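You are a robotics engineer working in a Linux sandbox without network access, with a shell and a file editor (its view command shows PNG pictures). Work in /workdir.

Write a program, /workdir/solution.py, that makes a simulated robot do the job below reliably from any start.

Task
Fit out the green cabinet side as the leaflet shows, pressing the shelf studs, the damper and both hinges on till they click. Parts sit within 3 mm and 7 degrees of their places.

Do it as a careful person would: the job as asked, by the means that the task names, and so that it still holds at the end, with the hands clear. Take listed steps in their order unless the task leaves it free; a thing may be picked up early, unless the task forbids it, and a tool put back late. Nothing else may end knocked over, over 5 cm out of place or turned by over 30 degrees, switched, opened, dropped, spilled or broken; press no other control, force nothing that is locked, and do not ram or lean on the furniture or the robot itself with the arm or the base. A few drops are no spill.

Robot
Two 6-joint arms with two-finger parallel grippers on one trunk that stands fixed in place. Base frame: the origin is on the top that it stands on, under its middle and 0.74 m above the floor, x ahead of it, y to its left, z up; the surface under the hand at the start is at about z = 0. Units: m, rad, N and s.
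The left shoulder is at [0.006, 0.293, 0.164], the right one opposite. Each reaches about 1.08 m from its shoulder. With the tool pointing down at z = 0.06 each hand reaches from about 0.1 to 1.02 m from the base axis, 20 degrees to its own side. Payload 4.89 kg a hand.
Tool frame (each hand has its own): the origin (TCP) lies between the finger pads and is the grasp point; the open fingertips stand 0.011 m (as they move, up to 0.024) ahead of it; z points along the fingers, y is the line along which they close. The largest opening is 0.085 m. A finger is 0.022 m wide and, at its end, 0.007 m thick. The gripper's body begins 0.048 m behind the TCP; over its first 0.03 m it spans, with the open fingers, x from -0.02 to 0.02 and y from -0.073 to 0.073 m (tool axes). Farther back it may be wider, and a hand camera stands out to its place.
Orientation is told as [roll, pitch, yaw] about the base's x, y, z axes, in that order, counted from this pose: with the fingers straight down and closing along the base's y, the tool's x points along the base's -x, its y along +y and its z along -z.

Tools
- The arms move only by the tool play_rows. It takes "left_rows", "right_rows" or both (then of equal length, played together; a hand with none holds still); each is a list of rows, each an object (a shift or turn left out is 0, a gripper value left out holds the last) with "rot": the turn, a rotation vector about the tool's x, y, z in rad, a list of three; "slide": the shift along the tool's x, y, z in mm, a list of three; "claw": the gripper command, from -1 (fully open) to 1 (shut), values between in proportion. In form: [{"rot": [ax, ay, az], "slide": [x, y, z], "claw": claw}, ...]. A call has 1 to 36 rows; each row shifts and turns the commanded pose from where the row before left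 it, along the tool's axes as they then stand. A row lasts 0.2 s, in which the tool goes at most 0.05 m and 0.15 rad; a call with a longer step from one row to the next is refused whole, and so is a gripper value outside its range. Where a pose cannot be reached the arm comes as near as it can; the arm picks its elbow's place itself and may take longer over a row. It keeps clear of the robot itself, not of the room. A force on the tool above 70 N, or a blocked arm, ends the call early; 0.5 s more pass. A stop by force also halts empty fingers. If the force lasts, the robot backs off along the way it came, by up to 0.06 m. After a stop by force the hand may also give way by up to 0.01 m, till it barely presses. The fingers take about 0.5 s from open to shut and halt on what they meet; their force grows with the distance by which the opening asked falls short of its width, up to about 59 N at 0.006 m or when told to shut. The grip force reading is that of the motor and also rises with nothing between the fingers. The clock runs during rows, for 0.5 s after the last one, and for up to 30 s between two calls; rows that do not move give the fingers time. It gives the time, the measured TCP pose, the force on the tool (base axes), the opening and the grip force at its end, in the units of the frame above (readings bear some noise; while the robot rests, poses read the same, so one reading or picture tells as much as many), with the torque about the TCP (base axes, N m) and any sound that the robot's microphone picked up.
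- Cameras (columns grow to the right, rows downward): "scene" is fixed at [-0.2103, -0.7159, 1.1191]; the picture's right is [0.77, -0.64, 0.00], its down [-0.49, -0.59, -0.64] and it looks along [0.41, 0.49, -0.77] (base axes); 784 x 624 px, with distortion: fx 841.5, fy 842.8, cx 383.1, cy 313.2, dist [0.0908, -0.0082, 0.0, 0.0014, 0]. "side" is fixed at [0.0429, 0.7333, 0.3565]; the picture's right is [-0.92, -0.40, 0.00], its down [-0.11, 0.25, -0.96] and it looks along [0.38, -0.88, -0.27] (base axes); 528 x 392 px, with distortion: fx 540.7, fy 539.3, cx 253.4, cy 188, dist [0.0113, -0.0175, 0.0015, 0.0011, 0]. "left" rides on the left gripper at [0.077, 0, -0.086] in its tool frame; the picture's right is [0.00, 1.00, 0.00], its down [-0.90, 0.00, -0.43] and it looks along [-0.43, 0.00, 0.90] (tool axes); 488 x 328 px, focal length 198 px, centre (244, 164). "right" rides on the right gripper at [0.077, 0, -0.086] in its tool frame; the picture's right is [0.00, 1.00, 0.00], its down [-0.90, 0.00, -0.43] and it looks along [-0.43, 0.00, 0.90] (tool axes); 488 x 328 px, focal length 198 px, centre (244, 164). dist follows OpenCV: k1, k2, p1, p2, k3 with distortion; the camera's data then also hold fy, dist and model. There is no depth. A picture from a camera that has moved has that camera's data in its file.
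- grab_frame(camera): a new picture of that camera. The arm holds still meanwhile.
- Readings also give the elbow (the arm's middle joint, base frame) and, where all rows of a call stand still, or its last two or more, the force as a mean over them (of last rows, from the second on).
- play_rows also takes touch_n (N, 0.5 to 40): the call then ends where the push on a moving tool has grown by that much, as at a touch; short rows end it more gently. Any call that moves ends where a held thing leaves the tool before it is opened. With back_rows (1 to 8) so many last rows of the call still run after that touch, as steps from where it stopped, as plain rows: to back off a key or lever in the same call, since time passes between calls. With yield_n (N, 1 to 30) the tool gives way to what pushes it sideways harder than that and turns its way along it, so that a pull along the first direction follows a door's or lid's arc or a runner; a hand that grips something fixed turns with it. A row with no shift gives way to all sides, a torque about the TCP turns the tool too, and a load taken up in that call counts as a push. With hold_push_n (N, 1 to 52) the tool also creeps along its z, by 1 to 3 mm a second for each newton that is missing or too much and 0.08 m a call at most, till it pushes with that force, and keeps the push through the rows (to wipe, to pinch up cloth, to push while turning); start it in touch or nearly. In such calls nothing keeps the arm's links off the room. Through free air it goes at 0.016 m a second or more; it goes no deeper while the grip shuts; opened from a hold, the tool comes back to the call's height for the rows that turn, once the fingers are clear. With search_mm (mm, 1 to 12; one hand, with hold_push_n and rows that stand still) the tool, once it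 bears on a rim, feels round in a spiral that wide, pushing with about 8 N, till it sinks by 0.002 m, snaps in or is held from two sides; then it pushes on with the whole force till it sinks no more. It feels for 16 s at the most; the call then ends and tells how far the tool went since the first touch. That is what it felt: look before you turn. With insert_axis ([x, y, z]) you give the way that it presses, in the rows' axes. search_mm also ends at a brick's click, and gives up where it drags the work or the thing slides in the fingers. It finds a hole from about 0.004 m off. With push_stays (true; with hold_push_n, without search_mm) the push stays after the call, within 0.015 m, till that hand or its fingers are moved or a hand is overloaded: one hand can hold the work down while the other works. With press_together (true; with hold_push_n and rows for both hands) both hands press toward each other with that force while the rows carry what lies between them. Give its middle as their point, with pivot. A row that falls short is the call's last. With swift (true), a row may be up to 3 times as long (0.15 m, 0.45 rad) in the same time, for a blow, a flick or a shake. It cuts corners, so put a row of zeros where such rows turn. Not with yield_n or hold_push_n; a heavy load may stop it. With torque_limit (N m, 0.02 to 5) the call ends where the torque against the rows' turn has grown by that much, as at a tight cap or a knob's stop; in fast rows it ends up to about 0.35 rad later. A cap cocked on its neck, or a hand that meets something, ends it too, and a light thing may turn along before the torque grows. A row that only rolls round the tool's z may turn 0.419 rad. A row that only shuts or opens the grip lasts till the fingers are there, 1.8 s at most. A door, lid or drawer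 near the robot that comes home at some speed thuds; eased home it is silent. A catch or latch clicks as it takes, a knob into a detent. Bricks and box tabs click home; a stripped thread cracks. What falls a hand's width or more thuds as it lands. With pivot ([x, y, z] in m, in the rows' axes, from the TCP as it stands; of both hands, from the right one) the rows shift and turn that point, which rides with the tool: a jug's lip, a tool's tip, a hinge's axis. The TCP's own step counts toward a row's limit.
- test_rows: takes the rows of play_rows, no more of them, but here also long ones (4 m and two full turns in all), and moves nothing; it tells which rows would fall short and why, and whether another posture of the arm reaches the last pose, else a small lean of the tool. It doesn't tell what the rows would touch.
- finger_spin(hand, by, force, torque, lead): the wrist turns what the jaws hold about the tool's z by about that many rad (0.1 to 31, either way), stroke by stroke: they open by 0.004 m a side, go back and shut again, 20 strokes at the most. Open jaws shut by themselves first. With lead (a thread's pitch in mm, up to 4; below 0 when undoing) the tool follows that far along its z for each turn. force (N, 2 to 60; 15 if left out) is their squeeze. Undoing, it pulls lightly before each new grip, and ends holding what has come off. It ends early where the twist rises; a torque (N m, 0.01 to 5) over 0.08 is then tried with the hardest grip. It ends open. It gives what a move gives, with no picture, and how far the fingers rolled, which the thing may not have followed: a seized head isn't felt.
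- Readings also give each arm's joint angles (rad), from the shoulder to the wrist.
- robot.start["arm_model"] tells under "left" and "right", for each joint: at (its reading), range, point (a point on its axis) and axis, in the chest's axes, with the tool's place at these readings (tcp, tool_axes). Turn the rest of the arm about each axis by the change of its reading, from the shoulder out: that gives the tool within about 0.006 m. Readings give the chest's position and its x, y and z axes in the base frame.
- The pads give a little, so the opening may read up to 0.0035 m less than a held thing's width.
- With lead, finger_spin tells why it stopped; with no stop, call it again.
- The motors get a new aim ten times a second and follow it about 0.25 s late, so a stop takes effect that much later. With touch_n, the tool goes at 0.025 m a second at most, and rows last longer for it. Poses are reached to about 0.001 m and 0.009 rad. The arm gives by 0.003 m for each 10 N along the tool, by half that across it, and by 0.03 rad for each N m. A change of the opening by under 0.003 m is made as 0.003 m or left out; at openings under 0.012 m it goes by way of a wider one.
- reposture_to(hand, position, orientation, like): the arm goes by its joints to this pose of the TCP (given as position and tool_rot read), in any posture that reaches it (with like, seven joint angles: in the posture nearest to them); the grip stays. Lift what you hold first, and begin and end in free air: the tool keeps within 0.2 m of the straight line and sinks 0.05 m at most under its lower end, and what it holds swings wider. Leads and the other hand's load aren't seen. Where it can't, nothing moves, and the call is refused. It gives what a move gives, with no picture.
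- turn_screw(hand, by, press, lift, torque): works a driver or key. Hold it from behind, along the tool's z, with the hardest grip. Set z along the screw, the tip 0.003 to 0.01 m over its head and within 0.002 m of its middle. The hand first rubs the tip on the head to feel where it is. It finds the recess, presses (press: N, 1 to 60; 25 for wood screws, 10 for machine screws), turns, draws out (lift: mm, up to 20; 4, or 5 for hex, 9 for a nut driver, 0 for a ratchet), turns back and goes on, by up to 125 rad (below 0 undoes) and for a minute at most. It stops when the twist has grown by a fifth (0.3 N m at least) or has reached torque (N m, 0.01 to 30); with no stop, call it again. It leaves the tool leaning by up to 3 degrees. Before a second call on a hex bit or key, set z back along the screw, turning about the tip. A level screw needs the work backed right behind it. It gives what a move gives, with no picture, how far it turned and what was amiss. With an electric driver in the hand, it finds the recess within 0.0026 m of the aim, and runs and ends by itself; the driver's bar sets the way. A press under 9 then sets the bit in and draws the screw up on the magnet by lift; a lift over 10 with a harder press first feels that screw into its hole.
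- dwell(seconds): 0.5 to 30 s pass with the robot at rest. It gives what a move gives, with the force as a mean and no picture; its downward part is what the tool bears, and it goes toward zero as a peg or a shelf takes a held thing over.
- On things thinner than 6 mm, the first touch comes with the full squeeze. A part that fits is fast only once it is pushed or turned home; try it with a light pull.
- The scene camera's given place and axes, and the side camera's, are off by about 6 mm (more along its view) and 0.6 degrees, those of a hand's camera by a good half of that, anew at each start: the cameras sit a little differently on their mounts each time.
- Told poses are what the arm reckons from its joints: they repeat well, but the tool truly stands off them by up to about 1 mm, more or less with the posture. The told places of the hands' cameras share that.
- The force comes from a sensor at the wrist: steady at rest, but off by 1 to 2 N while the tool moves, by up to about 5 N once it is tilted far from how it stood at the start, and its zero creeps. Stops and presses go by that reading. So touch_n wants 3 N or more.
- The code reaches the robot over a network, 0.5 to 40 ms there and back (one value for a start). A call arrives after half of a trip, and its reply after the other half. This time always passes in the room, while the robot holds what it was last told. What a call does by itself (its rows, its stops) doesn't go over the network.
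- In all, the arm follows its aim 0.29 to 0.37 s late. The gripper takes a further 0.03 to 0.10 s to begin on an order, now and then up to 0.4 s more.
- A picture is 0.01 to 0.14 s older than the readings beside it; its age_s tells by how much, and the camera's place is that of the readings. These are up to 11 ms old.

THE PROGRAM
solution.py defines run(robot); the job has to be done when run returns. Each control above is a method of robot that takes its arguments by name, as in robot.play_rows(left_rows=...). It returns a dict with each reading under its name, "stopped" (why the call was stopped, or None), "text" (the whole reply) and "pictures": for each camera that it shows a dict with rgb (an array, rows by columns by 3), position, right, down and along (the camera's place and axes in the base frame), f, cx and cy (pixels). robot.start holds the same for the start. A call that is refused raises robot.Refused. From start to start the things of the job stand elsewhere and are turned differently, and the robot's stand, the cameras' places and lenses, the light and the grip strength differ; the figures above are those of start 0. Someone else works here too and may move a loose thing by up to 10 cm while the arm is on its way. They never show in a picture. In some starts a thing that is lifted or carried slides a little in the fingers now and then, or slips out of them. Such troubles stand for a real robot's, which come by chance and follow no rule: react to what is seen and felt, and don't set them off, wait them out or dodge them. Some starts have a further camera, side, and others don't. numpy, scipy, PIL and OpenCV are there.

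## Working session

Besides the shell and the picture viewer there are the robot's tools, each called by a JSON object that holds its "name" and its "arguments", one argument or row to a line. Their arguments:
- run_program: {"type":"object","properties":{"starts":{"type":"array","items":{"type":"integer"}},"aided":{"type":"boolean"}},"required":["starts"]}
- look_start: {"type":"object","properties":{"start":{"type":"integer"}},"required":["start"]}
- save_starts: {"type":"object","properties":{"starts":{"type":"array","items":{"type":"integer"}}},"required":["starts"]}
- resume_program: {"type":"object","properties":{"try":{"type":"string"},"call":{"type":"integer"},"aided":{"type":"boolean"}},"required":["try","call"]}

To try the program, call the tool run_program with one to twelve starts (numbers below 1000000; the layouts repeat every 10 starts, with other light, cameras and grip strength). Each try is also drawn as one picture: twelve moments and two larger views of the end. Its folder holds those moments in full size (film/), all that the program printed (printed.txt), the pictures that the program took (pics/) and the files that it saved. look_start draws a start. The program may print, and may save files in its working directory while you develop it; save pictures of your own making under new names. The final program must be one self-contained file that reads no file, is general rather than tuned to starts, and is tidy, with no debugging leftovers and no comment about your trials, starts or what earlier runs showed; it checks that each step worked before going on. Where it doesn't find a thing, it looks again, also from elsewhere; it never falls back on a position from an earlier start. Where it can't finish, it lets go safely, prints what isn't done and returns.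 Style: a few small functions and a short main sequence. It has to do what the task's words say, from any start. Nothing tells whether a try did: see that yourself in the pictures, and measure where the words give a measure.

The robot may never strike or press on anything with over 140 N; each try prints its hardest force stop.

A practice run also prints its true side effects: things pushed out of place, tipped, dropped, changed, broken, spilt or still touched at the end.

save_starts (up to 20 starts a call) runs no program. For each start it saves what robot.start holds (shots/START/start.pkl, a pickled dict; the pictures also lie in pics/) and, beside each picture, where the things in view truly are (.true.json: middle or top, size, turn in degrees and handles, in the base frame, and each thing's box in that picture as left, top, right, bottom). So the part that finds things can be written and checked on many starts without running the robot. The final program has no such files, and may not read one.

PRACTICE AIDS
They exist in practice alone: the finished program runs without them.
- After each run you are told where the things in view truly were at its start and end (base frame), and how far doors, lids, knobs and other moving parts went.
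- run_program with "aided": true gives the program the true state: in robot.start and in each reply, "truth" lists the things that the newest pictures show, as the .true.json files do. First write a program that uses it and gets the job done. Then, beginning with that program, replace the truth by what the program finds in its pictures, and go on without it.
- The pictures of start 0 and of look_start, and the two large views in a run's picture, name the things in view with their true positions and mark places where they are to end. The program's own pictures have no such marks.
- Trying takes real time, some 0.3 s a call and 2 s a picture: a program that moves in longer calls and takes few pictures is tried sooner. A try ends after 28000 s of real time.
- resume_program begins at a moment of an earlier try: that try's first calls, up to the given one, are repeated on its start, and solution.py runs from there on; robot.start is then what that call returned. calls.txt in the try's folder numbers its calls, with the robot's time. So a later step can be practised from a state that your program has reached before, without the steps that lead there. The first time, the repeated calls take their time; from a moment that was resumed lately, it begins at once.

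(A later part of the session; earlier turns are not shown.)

View /workdir/view/a.png

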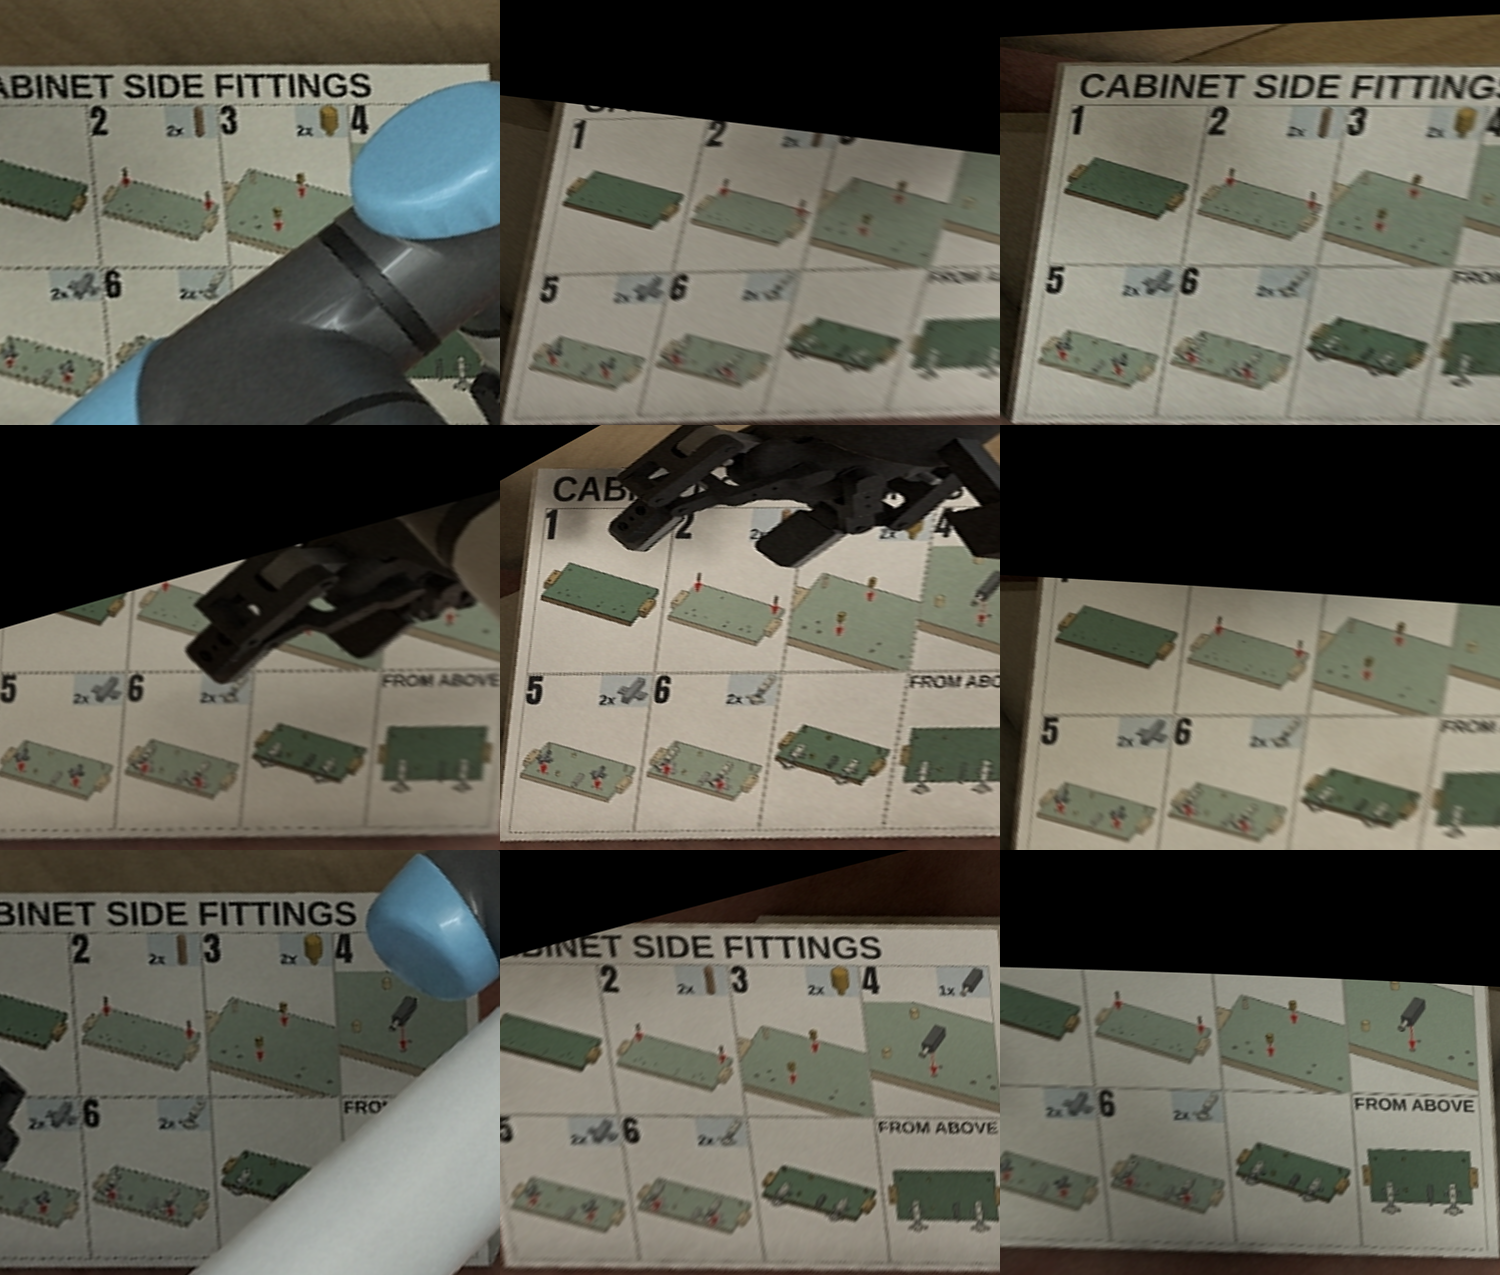

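{"name": "run_program", "arguments": {
  "starts": [48210,73551,120392,265433,391874,504615,618256,733097,851738,967479]
}}

```text
start 48210: the program ran to its end; ended at 399 s after 259 calls; force stops 0; side effects: none; picture: runs/023_start48210/film.png
truly, at the start (base frame, m): hinge plate middle [0.357, 0.182, 0.018], turned -62.0 degrees; beech dowel middle [0.431, 0.203, 0.022], turned -62.0 degrees; hinge plate middle [0.344, -0.398, 0.018], turned -83.0 degrees; beech dowel middle [0.417, -0.373, 0.022], turned -83.0 degrees; cabinet hinge middle [0.345, 0.266, 0.03], turned -62.0 degrees; shelf stud middle [0.411, 0.24, 0.019], turned -62.0 degrees; cabinet hinge middle [0.382, -0.474, 0.03], turned -83.0 degrees; shelf stud middle [0.421, -0.415, 0.019], turned -83.0 degrees; door damper middle [0.466, -0.388, 0.02], turned -83.0 degrees; leaflet middle [0.659, -0.049, 0.133], turned -92.0 degrees; fittings board middle [0.41, -0.424, 0.018], turned -83.0 degrees; fittings board middle [0.369, 0.227, 0.018], turned -62.0 degrees; screw box middle [0.68, -0.64, 0.024], turned -73.0 degrees
truly, at the end (base frame, m): hinge plate middle [0.288, 0.025, 0.02], turned -90.0 degrees; beech dowel middle [0.407, 0.068, 0.024], turned -60.0 degrees; hinge plate middle [0.288, -0.185, 0.02], turned -90.0 degrees; beech dowel middle [0.407, -0.228, 0.024], turned -60.0 degrees; cabinet hinge middle [0.265, 0.025, 0.026], turned -90.0 degrees; shelf stud middle [0.295, -0.028, 0.021], turned -60.0 degrees; cabinet hinge middle [0.265, -0.185, 0.026], turned -89.0 degrees; shelf stud middle [0.407, -0.028, 0.021], turned -123.0 degrees; door damper middle [0.279, -0.11, 0.022], turned -90.0 degrees; fittings board middle [0.411, -0.425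, 0.018], turned -84.0 degrees; screw box middle [0.68, -0.64, 0.024], turned -73.0 degrees
All parts are mounted.

start 73551: the program ran to its end; ended at 450 s after 278 calls; force stops 0; side effects: none; picture: runs/023_start73551/film.png
truly, at the start (base frame, m): hinge plate middle [0.225, 0.229, 0.018], turned -83.0 degrees; beech dowel middle [0.301, 0.223, 0.022], turned -83.0 degrees; hinge plate middle [0.174, -0.339, 0.018], turned -86.0 degrees; beech dowel middle [0.248, -0.318, 0.022], turned -86.0 degrees; cabinet hinge middle [0.243, 0.312, 0.03], turned -83.0 degrees; shelf stud middle [0.296, 0.264, 0.019], turned -83.0 degrees; cabinet hinge middle [0.209, -0.417, 0.03], turned -86.0 degrees; shelf stud middle [0.251, -0.36, 0.019], turned -86.0 degrees; door damper middle [0.297, -0.335, 0.02], turned -86.0 degrees; leaflet middle [0.628, -0.017, 0.133], turned -84.0 degrees; screw box middle [0.68, -0.64, 0.024], turned -73.0 degrees
truly, at the end (base frame, m): hinge plate middle [0.288, 0.025, 0.02], turned -90.0 degrees; beech dowel middle [0.407, 0.068, 0.024], turned -89.0 degrees; hinge plate middle [0.288, -0.185, 0.02], turned -90.0 degrees; beech dowel middle [0.407, -0.228, 0.024], turned -60.0 degrees; cabinet hinge middle [0.265, 0.025, 0.026], turned -90.0 degrees; shelf stud middle [0.295, -0.028, 0.021], turned -90.0 degrees; cabinet hinge middle [0.265, -0.185, 0.026], turned -90.0 degrees; shelf stud middle [0.407, -0.028, 0.021], turned -122.0 degrees; door damper middle [0.279, -0.11, 0.022], turned -90.0 degrees; fittings board middle [0.24, -0.369, 0.018], turned -86.0 degrees; screw box middle [0.68, -0.64, 0.024], turned -73.0 degrees
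All parts are mounted.

start 120392: the program ran to its end; ended at 634 s after 356 calls; force stops 0; side effects: none; picture: runs/023_start120392/film.png
truly, at the start (base frame, m): hinge plate middle [0.169, 0.192, 0.018], turned -91.0 degrees; beech dowel middle [0.243, 0.175, 0.022], turned -91.0 degrees; hinge plate middle [0.261, -0.388, 0.018], turned -87.0 degrees; beech dowel middle [0.336, -0.369, 0.022], turned -87.0 degrees; cabinet hinge middle [0.2, 0.272, 0.03], turned -91.0 degrees; shelf stud middle [0.244, 0.217, 0.019], turned -91.0 degrees; cabinet hinge middle [0.294, -0.467, 0.03], turned -87.0 degrees; shelf stud middle [0.338, -0.41, 0.019], turned -87.0 degrees; door damper middle [0.384, -0.386, 0.02], turned -87.0 degrees; leaflet middle [0.63, -0.115, 0.133], turned -80.0 degrees
truly, at the end (base frame, m): hinge plate middle [0.288, 0.025, 0.02], turned -90.0 degrees; beech dowel middle [0.407, 0.068, 0.023], turned -90.0 degrees; hinge plate middle [0.288, -0.185, 0.02], turned -90.0 degrees; beech dowel middle [0.407, -0.228, 0.024], turned -60.0 degrees; cabinet hinge middle [0.265, 0.025, 0.026], turned -90.0 degrees; shelf stud middle [0.295, -0.028, 0.021], turned -68.0 degrees; cabinet hinge middle [0.265, -0.186, 0.026], turned -89.0 degrees; shelf stud middle [0.407, -0.028, 0.021], turned -121.0 degrees; door damper middle [0.278, -0.11, 0.022], turned -90.0 degrees; fittings board middle [0.326, -0.419, 0.018], turned -87.0 degrees; screw box middle [0.68, -0.64, 0.024], turned -73.0 degrees
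mount the hinge from the right board - it slipped out of the fingers
mount the hinge from the right board - it slipped out of the fingers
mount the hinge from the right board - it lay in a corner and has to be put down in the open first
All parts are mounted.

start 265433: the program ran to its end; ended at 517 s after 341 calls; force stops 0; side effects: none; picture: runs/023_start265433/film.png
truly, at the start (base frame, m): hinge plate middle [0.169, 0.199, 0.018], turned -85.0 degrees; beech dowel middle [0.245, 0.189, 0.022], turned -85.0 degrees; hinge plate middle [0.278, -0.332, 0.018], turned -87.0 degrees; beech dowel middle [0.351, -0.312, 0.022], turned -87.0 degrees; cabinet hinge middle [0.191, 0.281, 0.03], turned -85.0 degrees; shelf stud middle [0.242, 0.231, 0.019], turned -85.0 degrees; cabinet hinge middle [0.311, -0.41, 0.03], turned -87.0 degrees; shelf stud middle [0.354, -0.354, 0.019], turned -87.0 degrees; door damper middle [0.4, -0.329, 0.02], turned -87.0 degrees; leaflet middle [0.652, -0.17, 0.133], turned -99.0 degrees; screw box middle [0.68, -0.64, 0.024], turned -73.0 degrees; fittings board middle [0.342, -0.362, 0.018], turned -87.0 degrees
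truly, at the end (base frame, m): hinge plate middle [0.288, 0.025, 0.02], turned -90.0 degrees; beech dowel middle [0.407, 0.067, 0.024], turned -90.0 degrees; hinge plate middle [0.288, -0.185, 0.02], turned -90.0 degrees; beech dowel middle [0.407, -0.228, 0.024], turned -60.0 degrees; cabinet hinge middle [0.265, 0.025, 0.026], turned -90.0 degrees; shelf stud middle [0.295, -0.028, 0.021], turned -90.0 degrees; cabinet hinge middle [0.265, -0.185, 0.026], turned -90.0 degrees; shelf stud middle [0.407, -0.028, 0.021], turned -117.0 degrees; door damper middle [0.278, -0.11, 0.022], turned -90.0 degrees; fittings board middle [0.342, -0.363, 0.018], turned -87.0 degrees; screw box middle [0.68, -0.64, 0.024], turned -73.0 degrees
mount the shelf stud from the right board - it slipped out of the fingers
mount the hinge plate from the right board - it slipped out of the fingers
mount the hinge from the left board - it slipped out of the fingers
All parts are mounted.

start 391874: the program ran to its end; ended at 422 s after 268 calls; force stops 0; side effects: none; picture: runs/023_start391874/film.png
truly, at the start (base frame, m): hinge plate middle [0.36, 0.228, 0.018], turned -61.0 degrees; beech dowel middle [0.433, 0.25, 0.022], turned -61.0 degrees; hinge plate middle [0.267, -0.366, 0.018], turned -74.0 degrees; beech dowel middle [0.334, -0.33, 0.022], turned -74.0 degrees; cabinet hinge middle [0.347, 0.312, 0.03], turned -61.0 degrees; shelf stud middle [0.413, 0.287, 0.019], turned -61.0 degrees; cabinet hinge middle [0.317, -0.435, 0.03], turned -74.0 degrees; shelf stud middle [0.346, -0.37, 0.019], turned -74.0 degrees; door damper middle [0.386, -0.336, 0.02], turned -74.0 degrees; leaflet middle [0.633, -0.016, 0.133], turned -81.0 degrees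; screw box middle [0.68, -0.64, 0.024], turned -73.0 degrees; fittings board middle [0.337, -0.381, 0.018], turned -74.0 degrees; fittings board middle [0.372, 0.273, 0.018], turned -61.0 degrees
truly, at the end (base frame, m): hinge plate middle [0.288, 0.025, 0.02], turned -90.0 degrees; beech dowel middle [0.407, 0.068, 0.024], turned -60.0 degrees; hinge plate middle [0.288, -0.185, 0.02], turned -90.0 degrees; beech dowel middle [0.407, -0.228, 0.024], turned -59.0 degrees; cabinet hinge middle [0.265, 0.025, 0.026], turned -90.0 degrees; shelf stud middle [0.295, -0.028, 0.021], turned -60.0 degrees; cabinet hinge middle [0.265, -0.185, 0.026], turned -90.0 degrees; shelf stud middle [0.407, -0.028, 0.021], turned -120.0 degrees; door damper middle [0.279, -0.11, 0.022], turned -90.0 degrees; fittings board middle [0.337, -0.381, 0.018], turned -74.0 degrees; screw box middle [0.68, -0.64, 0.024], turned -73.0 degrees; fittings board middle [0.371, 0.274, 0.018], turned -61.0 degrees
All parts are mounted.

start 504615: the program ran to its end; ended at 508 s after 303 calls; force stops 0; side effects: none; picture: runs/023_start504615/film.png
truly, at the start (base frame, m): hinge plate middle [0.146, 0.149, 0.018], turned -57.0 degrees; beech dowel middle [0.218, 0.176, 0.022], turned -57.0 degrees; hinge plate middle [0.262, -0.423, 0.018], turned -73.0 degrees; beech dowel middle [0.329, -0.386, 0.022], turned -73.0 degrees; cabinet hinge middle [0.128, 0.232, 0.03], turned -57.0 degrees; shelf stud middle [0.196, 0.212, 0.019], turned -57.0 degrees; cabinet hinge middle [0.313, -0.492, 0.03], turned -73.0 degrees; shelf stud middle [0.341, -0.427, 0.019], turned -73.0 degrees; door damper middle [0.38, -0.392, 0.02], turned -73.0 degrees; screw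 box middle [0.68, -0.64, 0.024], turned -73.0 degrees; leaflet middle [0.644, -0.059, 0.133], turned -86.0 degrees; fittings board middle [0.332, -0.438, 0.018], turned -73.0 degrees; fittings board middle [0.155, 0.195, 0.018], turned -57.0 degrees
truly, at the end (base frame, m): hinge plate middle [0.288, 0.025, 0.02], turned -90.0 degrees; beech dowel middle [0.407, 0.068, 0.024], turned 30.0 degrees; hinge plate middle [0.288, -0.185, 0.02], turned -90.0 degrees; beech dowel middle [0.407, -0.228, 0.024], turned -60.0 degrees; cabinet hinge middle [0.265, 0.025, 0.026], turned -90.0 degrees; shelf stud middle [0.295, -0.028, 0.021], turned -58.0 degrees; cabinet hinge middle [0.265, -0.185, 0.026], turned -90.0 degrees; shelf stud middle [0.407, -0.028, 0.021], turned -120.0 degrees; door damper middle [0.279, -0.11, 0.022], turned -90.0 degrees; fittings board middle [0.332, -0.438, 0.018], turned -73.0 degrees; screw box middle [0.68, -0.64, 0.024], turned -73.0 degrees
mount the dowel from the left board - it slipped out of the fingers
All parts are mounted.

start 618256: the program ran to its end; ended at 464 s after 279 calls; force stops 0; side effects: none; picture: runs/023_start618256/film.png
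truly, at the start (base frame, m): hinge plate middle [0.116, 0.192, 0.018], turned -112.0 degrees; beech dowel middle [0.18, 0.15, 0.022], turned -112.0 degrees; hinge plate middle [0.301, -0.357, 0.018], turned -71.0 degrees; beech dowel middle [0.366, -0.317, 0.022], turned -71.0 degrees; cabinet hinge middle [0.172, 0.256, 0.03], turned -112.0 degrees; shelf stud middle [0.195, 0.189, 0.019], turned -112.0 degrees; cabinet hinge middle [0.355, -0.422, 0.03], turned -71.0 degrees; shelf stud middle [0.38, -0.356, 0.019], turned -71.0 degrees; door damper middle [0.418, -0.32, 0.02], turned -71.0 degrees; leaflet middle [0.639, -0.098, 0.133], turned -97.0 degrees; fittings board middle [0.371, -0.368, 0.018], turned -71.0 degrees; screw box middle [0.68, -0.64, 0.024], turned -73.0 degrees
truly, at the end (base frame, m): hinge plate middle [0.288, 0.025, 0.02], turned -90.0 degrees; beech dowel middle [0.407, 0.068, 0.023], turned -104.0 degrees; hinge plate middle [0.288, -0.185, 0.02], turned -90.0 degrees; beech dowel middle [0.407, -0.228, 0.024], turned -60.0 degrees; cabinet hinge middle [0.265, 0.025, 0.026], turned -90.0 degrees; shelf stud middle [0.295, -0.028, 0.021], turned -103.0 degrees; cabinet hinge middle [0.265, -0.185, 0.026], turned -90.0 degrees; shelf stud middle [0.407, -0.028, 0.021], turned 60.0 degrees; door damper middle [0.279, -0.11, 0.022], turned -90.0 degrees; fittings board middle [0.372, -0.368, 0.018], turned -70.0 degrees; screw box middle [0.68, -0.64, 0.024], turned -73.0 degrees
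All parts are mounted.

start 733097: the program ran to its end; ended at 468 s after 278 calls; force stops 0; side effects: none; picture: runs/023_start733097/film.png
truly, at the start (base frame, m): hinge plate middle [0.181, 0.226, 0.018], turned -107.0 degrees; beech dowel middle [0.248, 0.189, 0.022], turned -107.0 degrees; hinge plate middle [0.265, -0.356, 0.018], turned -92.0 degrees; beech dowel middle [0.34, -0.342, 0.022], turned -92.0 degrees; cabinet hinge middle [0.232, 0.294, 0.03], turned -107.0 degrees; shelf stud middle [0.26, 0.229, 0.019], turned -107.0 degrees; cabinet hinge middle [0.292, -0.437, 0.03], turned -92.0 degrees; shelf stud middle [0.339, -0.384, 0.019], turned -92.0 degrees; door damper middle [0.387, -0.364, 0.02], turned -92.0 degrees; screw box middle [0.68, -0.64, 0.024], turned -73.0 degrees; leaflet middle [0.636, -0.125, 0.133], turned -95.0 degrees; fittings board middle [0.327, -0.392, 0.018], turned -92.0 degrees
truly, at the end (base frame, m): hinge plate middle [0.288, 0.025, 0.02], turned -90.0 degrees; beech dowel middle [0.407, 0.068, 0.024], turned -105.0 degrees; hinge plate middle [0.288, -0.185, 0.02], turned -90.0 degrees; beech dowel middle [0.407, -0.228, 0.023], turned -60.0 degrees; cabinet hinge middle [0.265, 0.025, 0.026], turned -90.0 degrees; shelf stud middle [0.295, -0.028, 0.021], turned -103.0 degrees; cabinet hinge middle [0.265, -0.185, 0.026], turned -90.0 degrees; shelf stud middle [0.407, -0.028, 0.021], turned 59.0 degrees; door damper middle [0.278, -0.11, 0.022], turned -90.0 degrees; fittings board middle [0.327, -0.391, 0.018], turned -92.0 degrees; screw box middle [0.68, -0.64, 0.024], turned -73.0 degrees
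All parts are mounted.

start 851738: the program ran to its end; ended at 630 s after 375 calls; force stops 0; side effects: none; picture: runs/023_start851738/film.png
truly, at the start (base frame, m): hinge plate middle [0.211, 0.233, 0.018], turned -90.0 degrees; beech dowel middle [0.286, 0.217, 0.022], turned -90.0 degrees; hinge plate middle [0.309, -0.402, 0.018], turned -86.0 degrees; beech dowel middle [0.383, -0.381, 0.022], turned -86.0 degrees; cabinet hinge middle [0.24, 0.313, 0.03], turned -90.0 degrees; shelf stud middle [0.286, 0.259, 0.019], turned -90.0 degrees; cabinet hinge middle [0.344, -0.48, 0.03], turned -86.0 degrees; shelf stud middle [0.386, -0.423, 0.019], turned -86.0 degrees; door damper middle [0.432, -0.398, 0.02], turned -86.0 degrees; leaflet middle [0.629, -0.068, 0.133], turned -71.0 degrees; fittings board middle [0.374, -0.431, 0.018], turned -86.0 degrees; screw box middle [0.68, -0.64, 0.024], turned -73.0 degrees
truly, at the end (base frame, m): hinge plate middle [0.288, 0.025, 0.02], turned -90.0 degrees; beech dowel middle [0.407, 0.068, 0.023], turned -90.0 degrees; hinge plate middle [0.288, -0.185, 0.02], turned -90.0 degrees; beech dowel middle [0.408, -0.228, 0.024], turned -59.0 degrees; cabinet hinge middle [0.265, 0.025, 0.026], turned -90.0 degrees; shelf stud middle [0.295, -0.028, 0.021], turned -75.0 degrees; cabinet hinge middle [0.265, -0.185, 0.026], turned -90.0 degrees; shelf stud middle [0.407, -0.028, 0.021], turned -121.0 degrees; door damper middle [0.279, -0.11, 0.022], turned -90.0 degrees; fittings board middle [0.374, -0.432, 0.018], turned -86.0 degrees; screw box middle [0.68, -0.64, 0.024], turned -73.0 degrees
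mount the shelf stud from the left board - it slipped out of the fingers
mount the shelf stud from the left board - it lay in a corner and has to be put down in the open first
mount the shelf stud from the left board - it has moved
mount the shelf stud from the left board - it lay in a corner and has to be put down in the open first
let_go - it slipped out of the fingers
All parts are mounted.

start 967479: the program ran to its end; ended at 427 s after 276 calls; force stops 0; side effects: none; picture: runs/023_start967479/film.png
truly, at the start (base frame, m): hinge plate middle [0.368, 0.245, 0.018], turned -110.0 degrees; beech dowel middle [0.433, 0.204, 0.022], turned -110.0 degrees; hinge plate middle [0.259, -0.38, 0.018], turned -65.0 degrees; beech dowel middle [0.321, -0.334, 0.022], turned -66.0 degrees; cabinet hinge middle [0.423, 0.31, 0.03], turned -110.0 degrees; shelf stud middle [0.447, 0.244, 0.019], turned -110.0 degrees; cabinet hinge middle [0.319, -0.44, 0.03], turned -65.0 degrees; shelf stud middle [0.338, -0.372, 0.019], turned -66.0 degrees; door damper middle [0.372, -0.332, 0.02], turned -65.0 degrees; leaflet middle [0.643, -0.19, 0.133], turned -93.0 degrees; fittings board middle [0.33, -0.385, 0.018], turned -66.0 degrees; screw box middle [0.68, -0.64, 0.024], turned -73.0 degrees; fittings board middle [0.41, 0.266, 0.018], turned -110.0 degrees
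truly, at the end (base frame, m): hinge plate middle [0.288, 0.025, 0.02], turned -90.0 degrees; beech dowel middle [0.407, 0.068, 0.024], turned -105.0 degrees; hinge plate middle [0.288, -0.185, 0.02], turned -90.0 degrees; beech dowel middle [0.407, -0.228, 0.024], turned -60.0 degrees; cabinet hinge middle [0.265, 0.025, 0.026], turned -90.0 degrees; shelf stud middle [0.295, -0.028, 0.021], turned -105.0 degrees; cabinet hinge middle [0.265, -0.185, 0.026], turned -90.0 degrees; shelf stud middle [0.407, -0.028, 0.021], turned -120.0 degrees; door damper middle [0.279, -0.11, 0.022], turned -90.0 degrees; fittings board middle [0.33, -0.385, 0.018], turned -65.0 degrees; screw box middle [0.68, -0.64, 0.024], turned -73.0 degrees
All parts are mounted.
```

```bash
cd /workdir; md5sum solution.py runs/022_start100/solution.py runs/023_start967479/solution.py; grep -cE 'note\(|truth|pickle|open\(' solution.py; grep -c slipped runs/02[23]_*/printed.txt | grep -v ':0'; grep -l 'All parts are mounted' runs/02[23]_*/printed.txt | wc -l; grep -nE '^(import|from) ' solution.py
```

```text
ba916509c7bcdf9e24dcd6014642e225  solution.py
ba916509c7bcdf9e24dcd6014642e225  runs/022_start100/solution.py
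ba916509c7bcdf9e24dcd6014642e225  runs/023_start967479/solution.py
0
runs/022_start101/printed.txt:1
runs/022_start104/printed.txt:2
runs/023_start120392/printed.txt:2
runs/023_start265433/printed.txt:3
runs/023_start504615/printed.txt:1
runs/023_start851738/printed.txt:2
20
6:from contextlib import suppress
7:from dataclasses import dataclass
9:import cv2
10:import numpy as np
11:from numpy.linalg import det, inv, norm
12:from scipy.optimize import least_squares
13:from scipy.spatial.transform import Rotation
```

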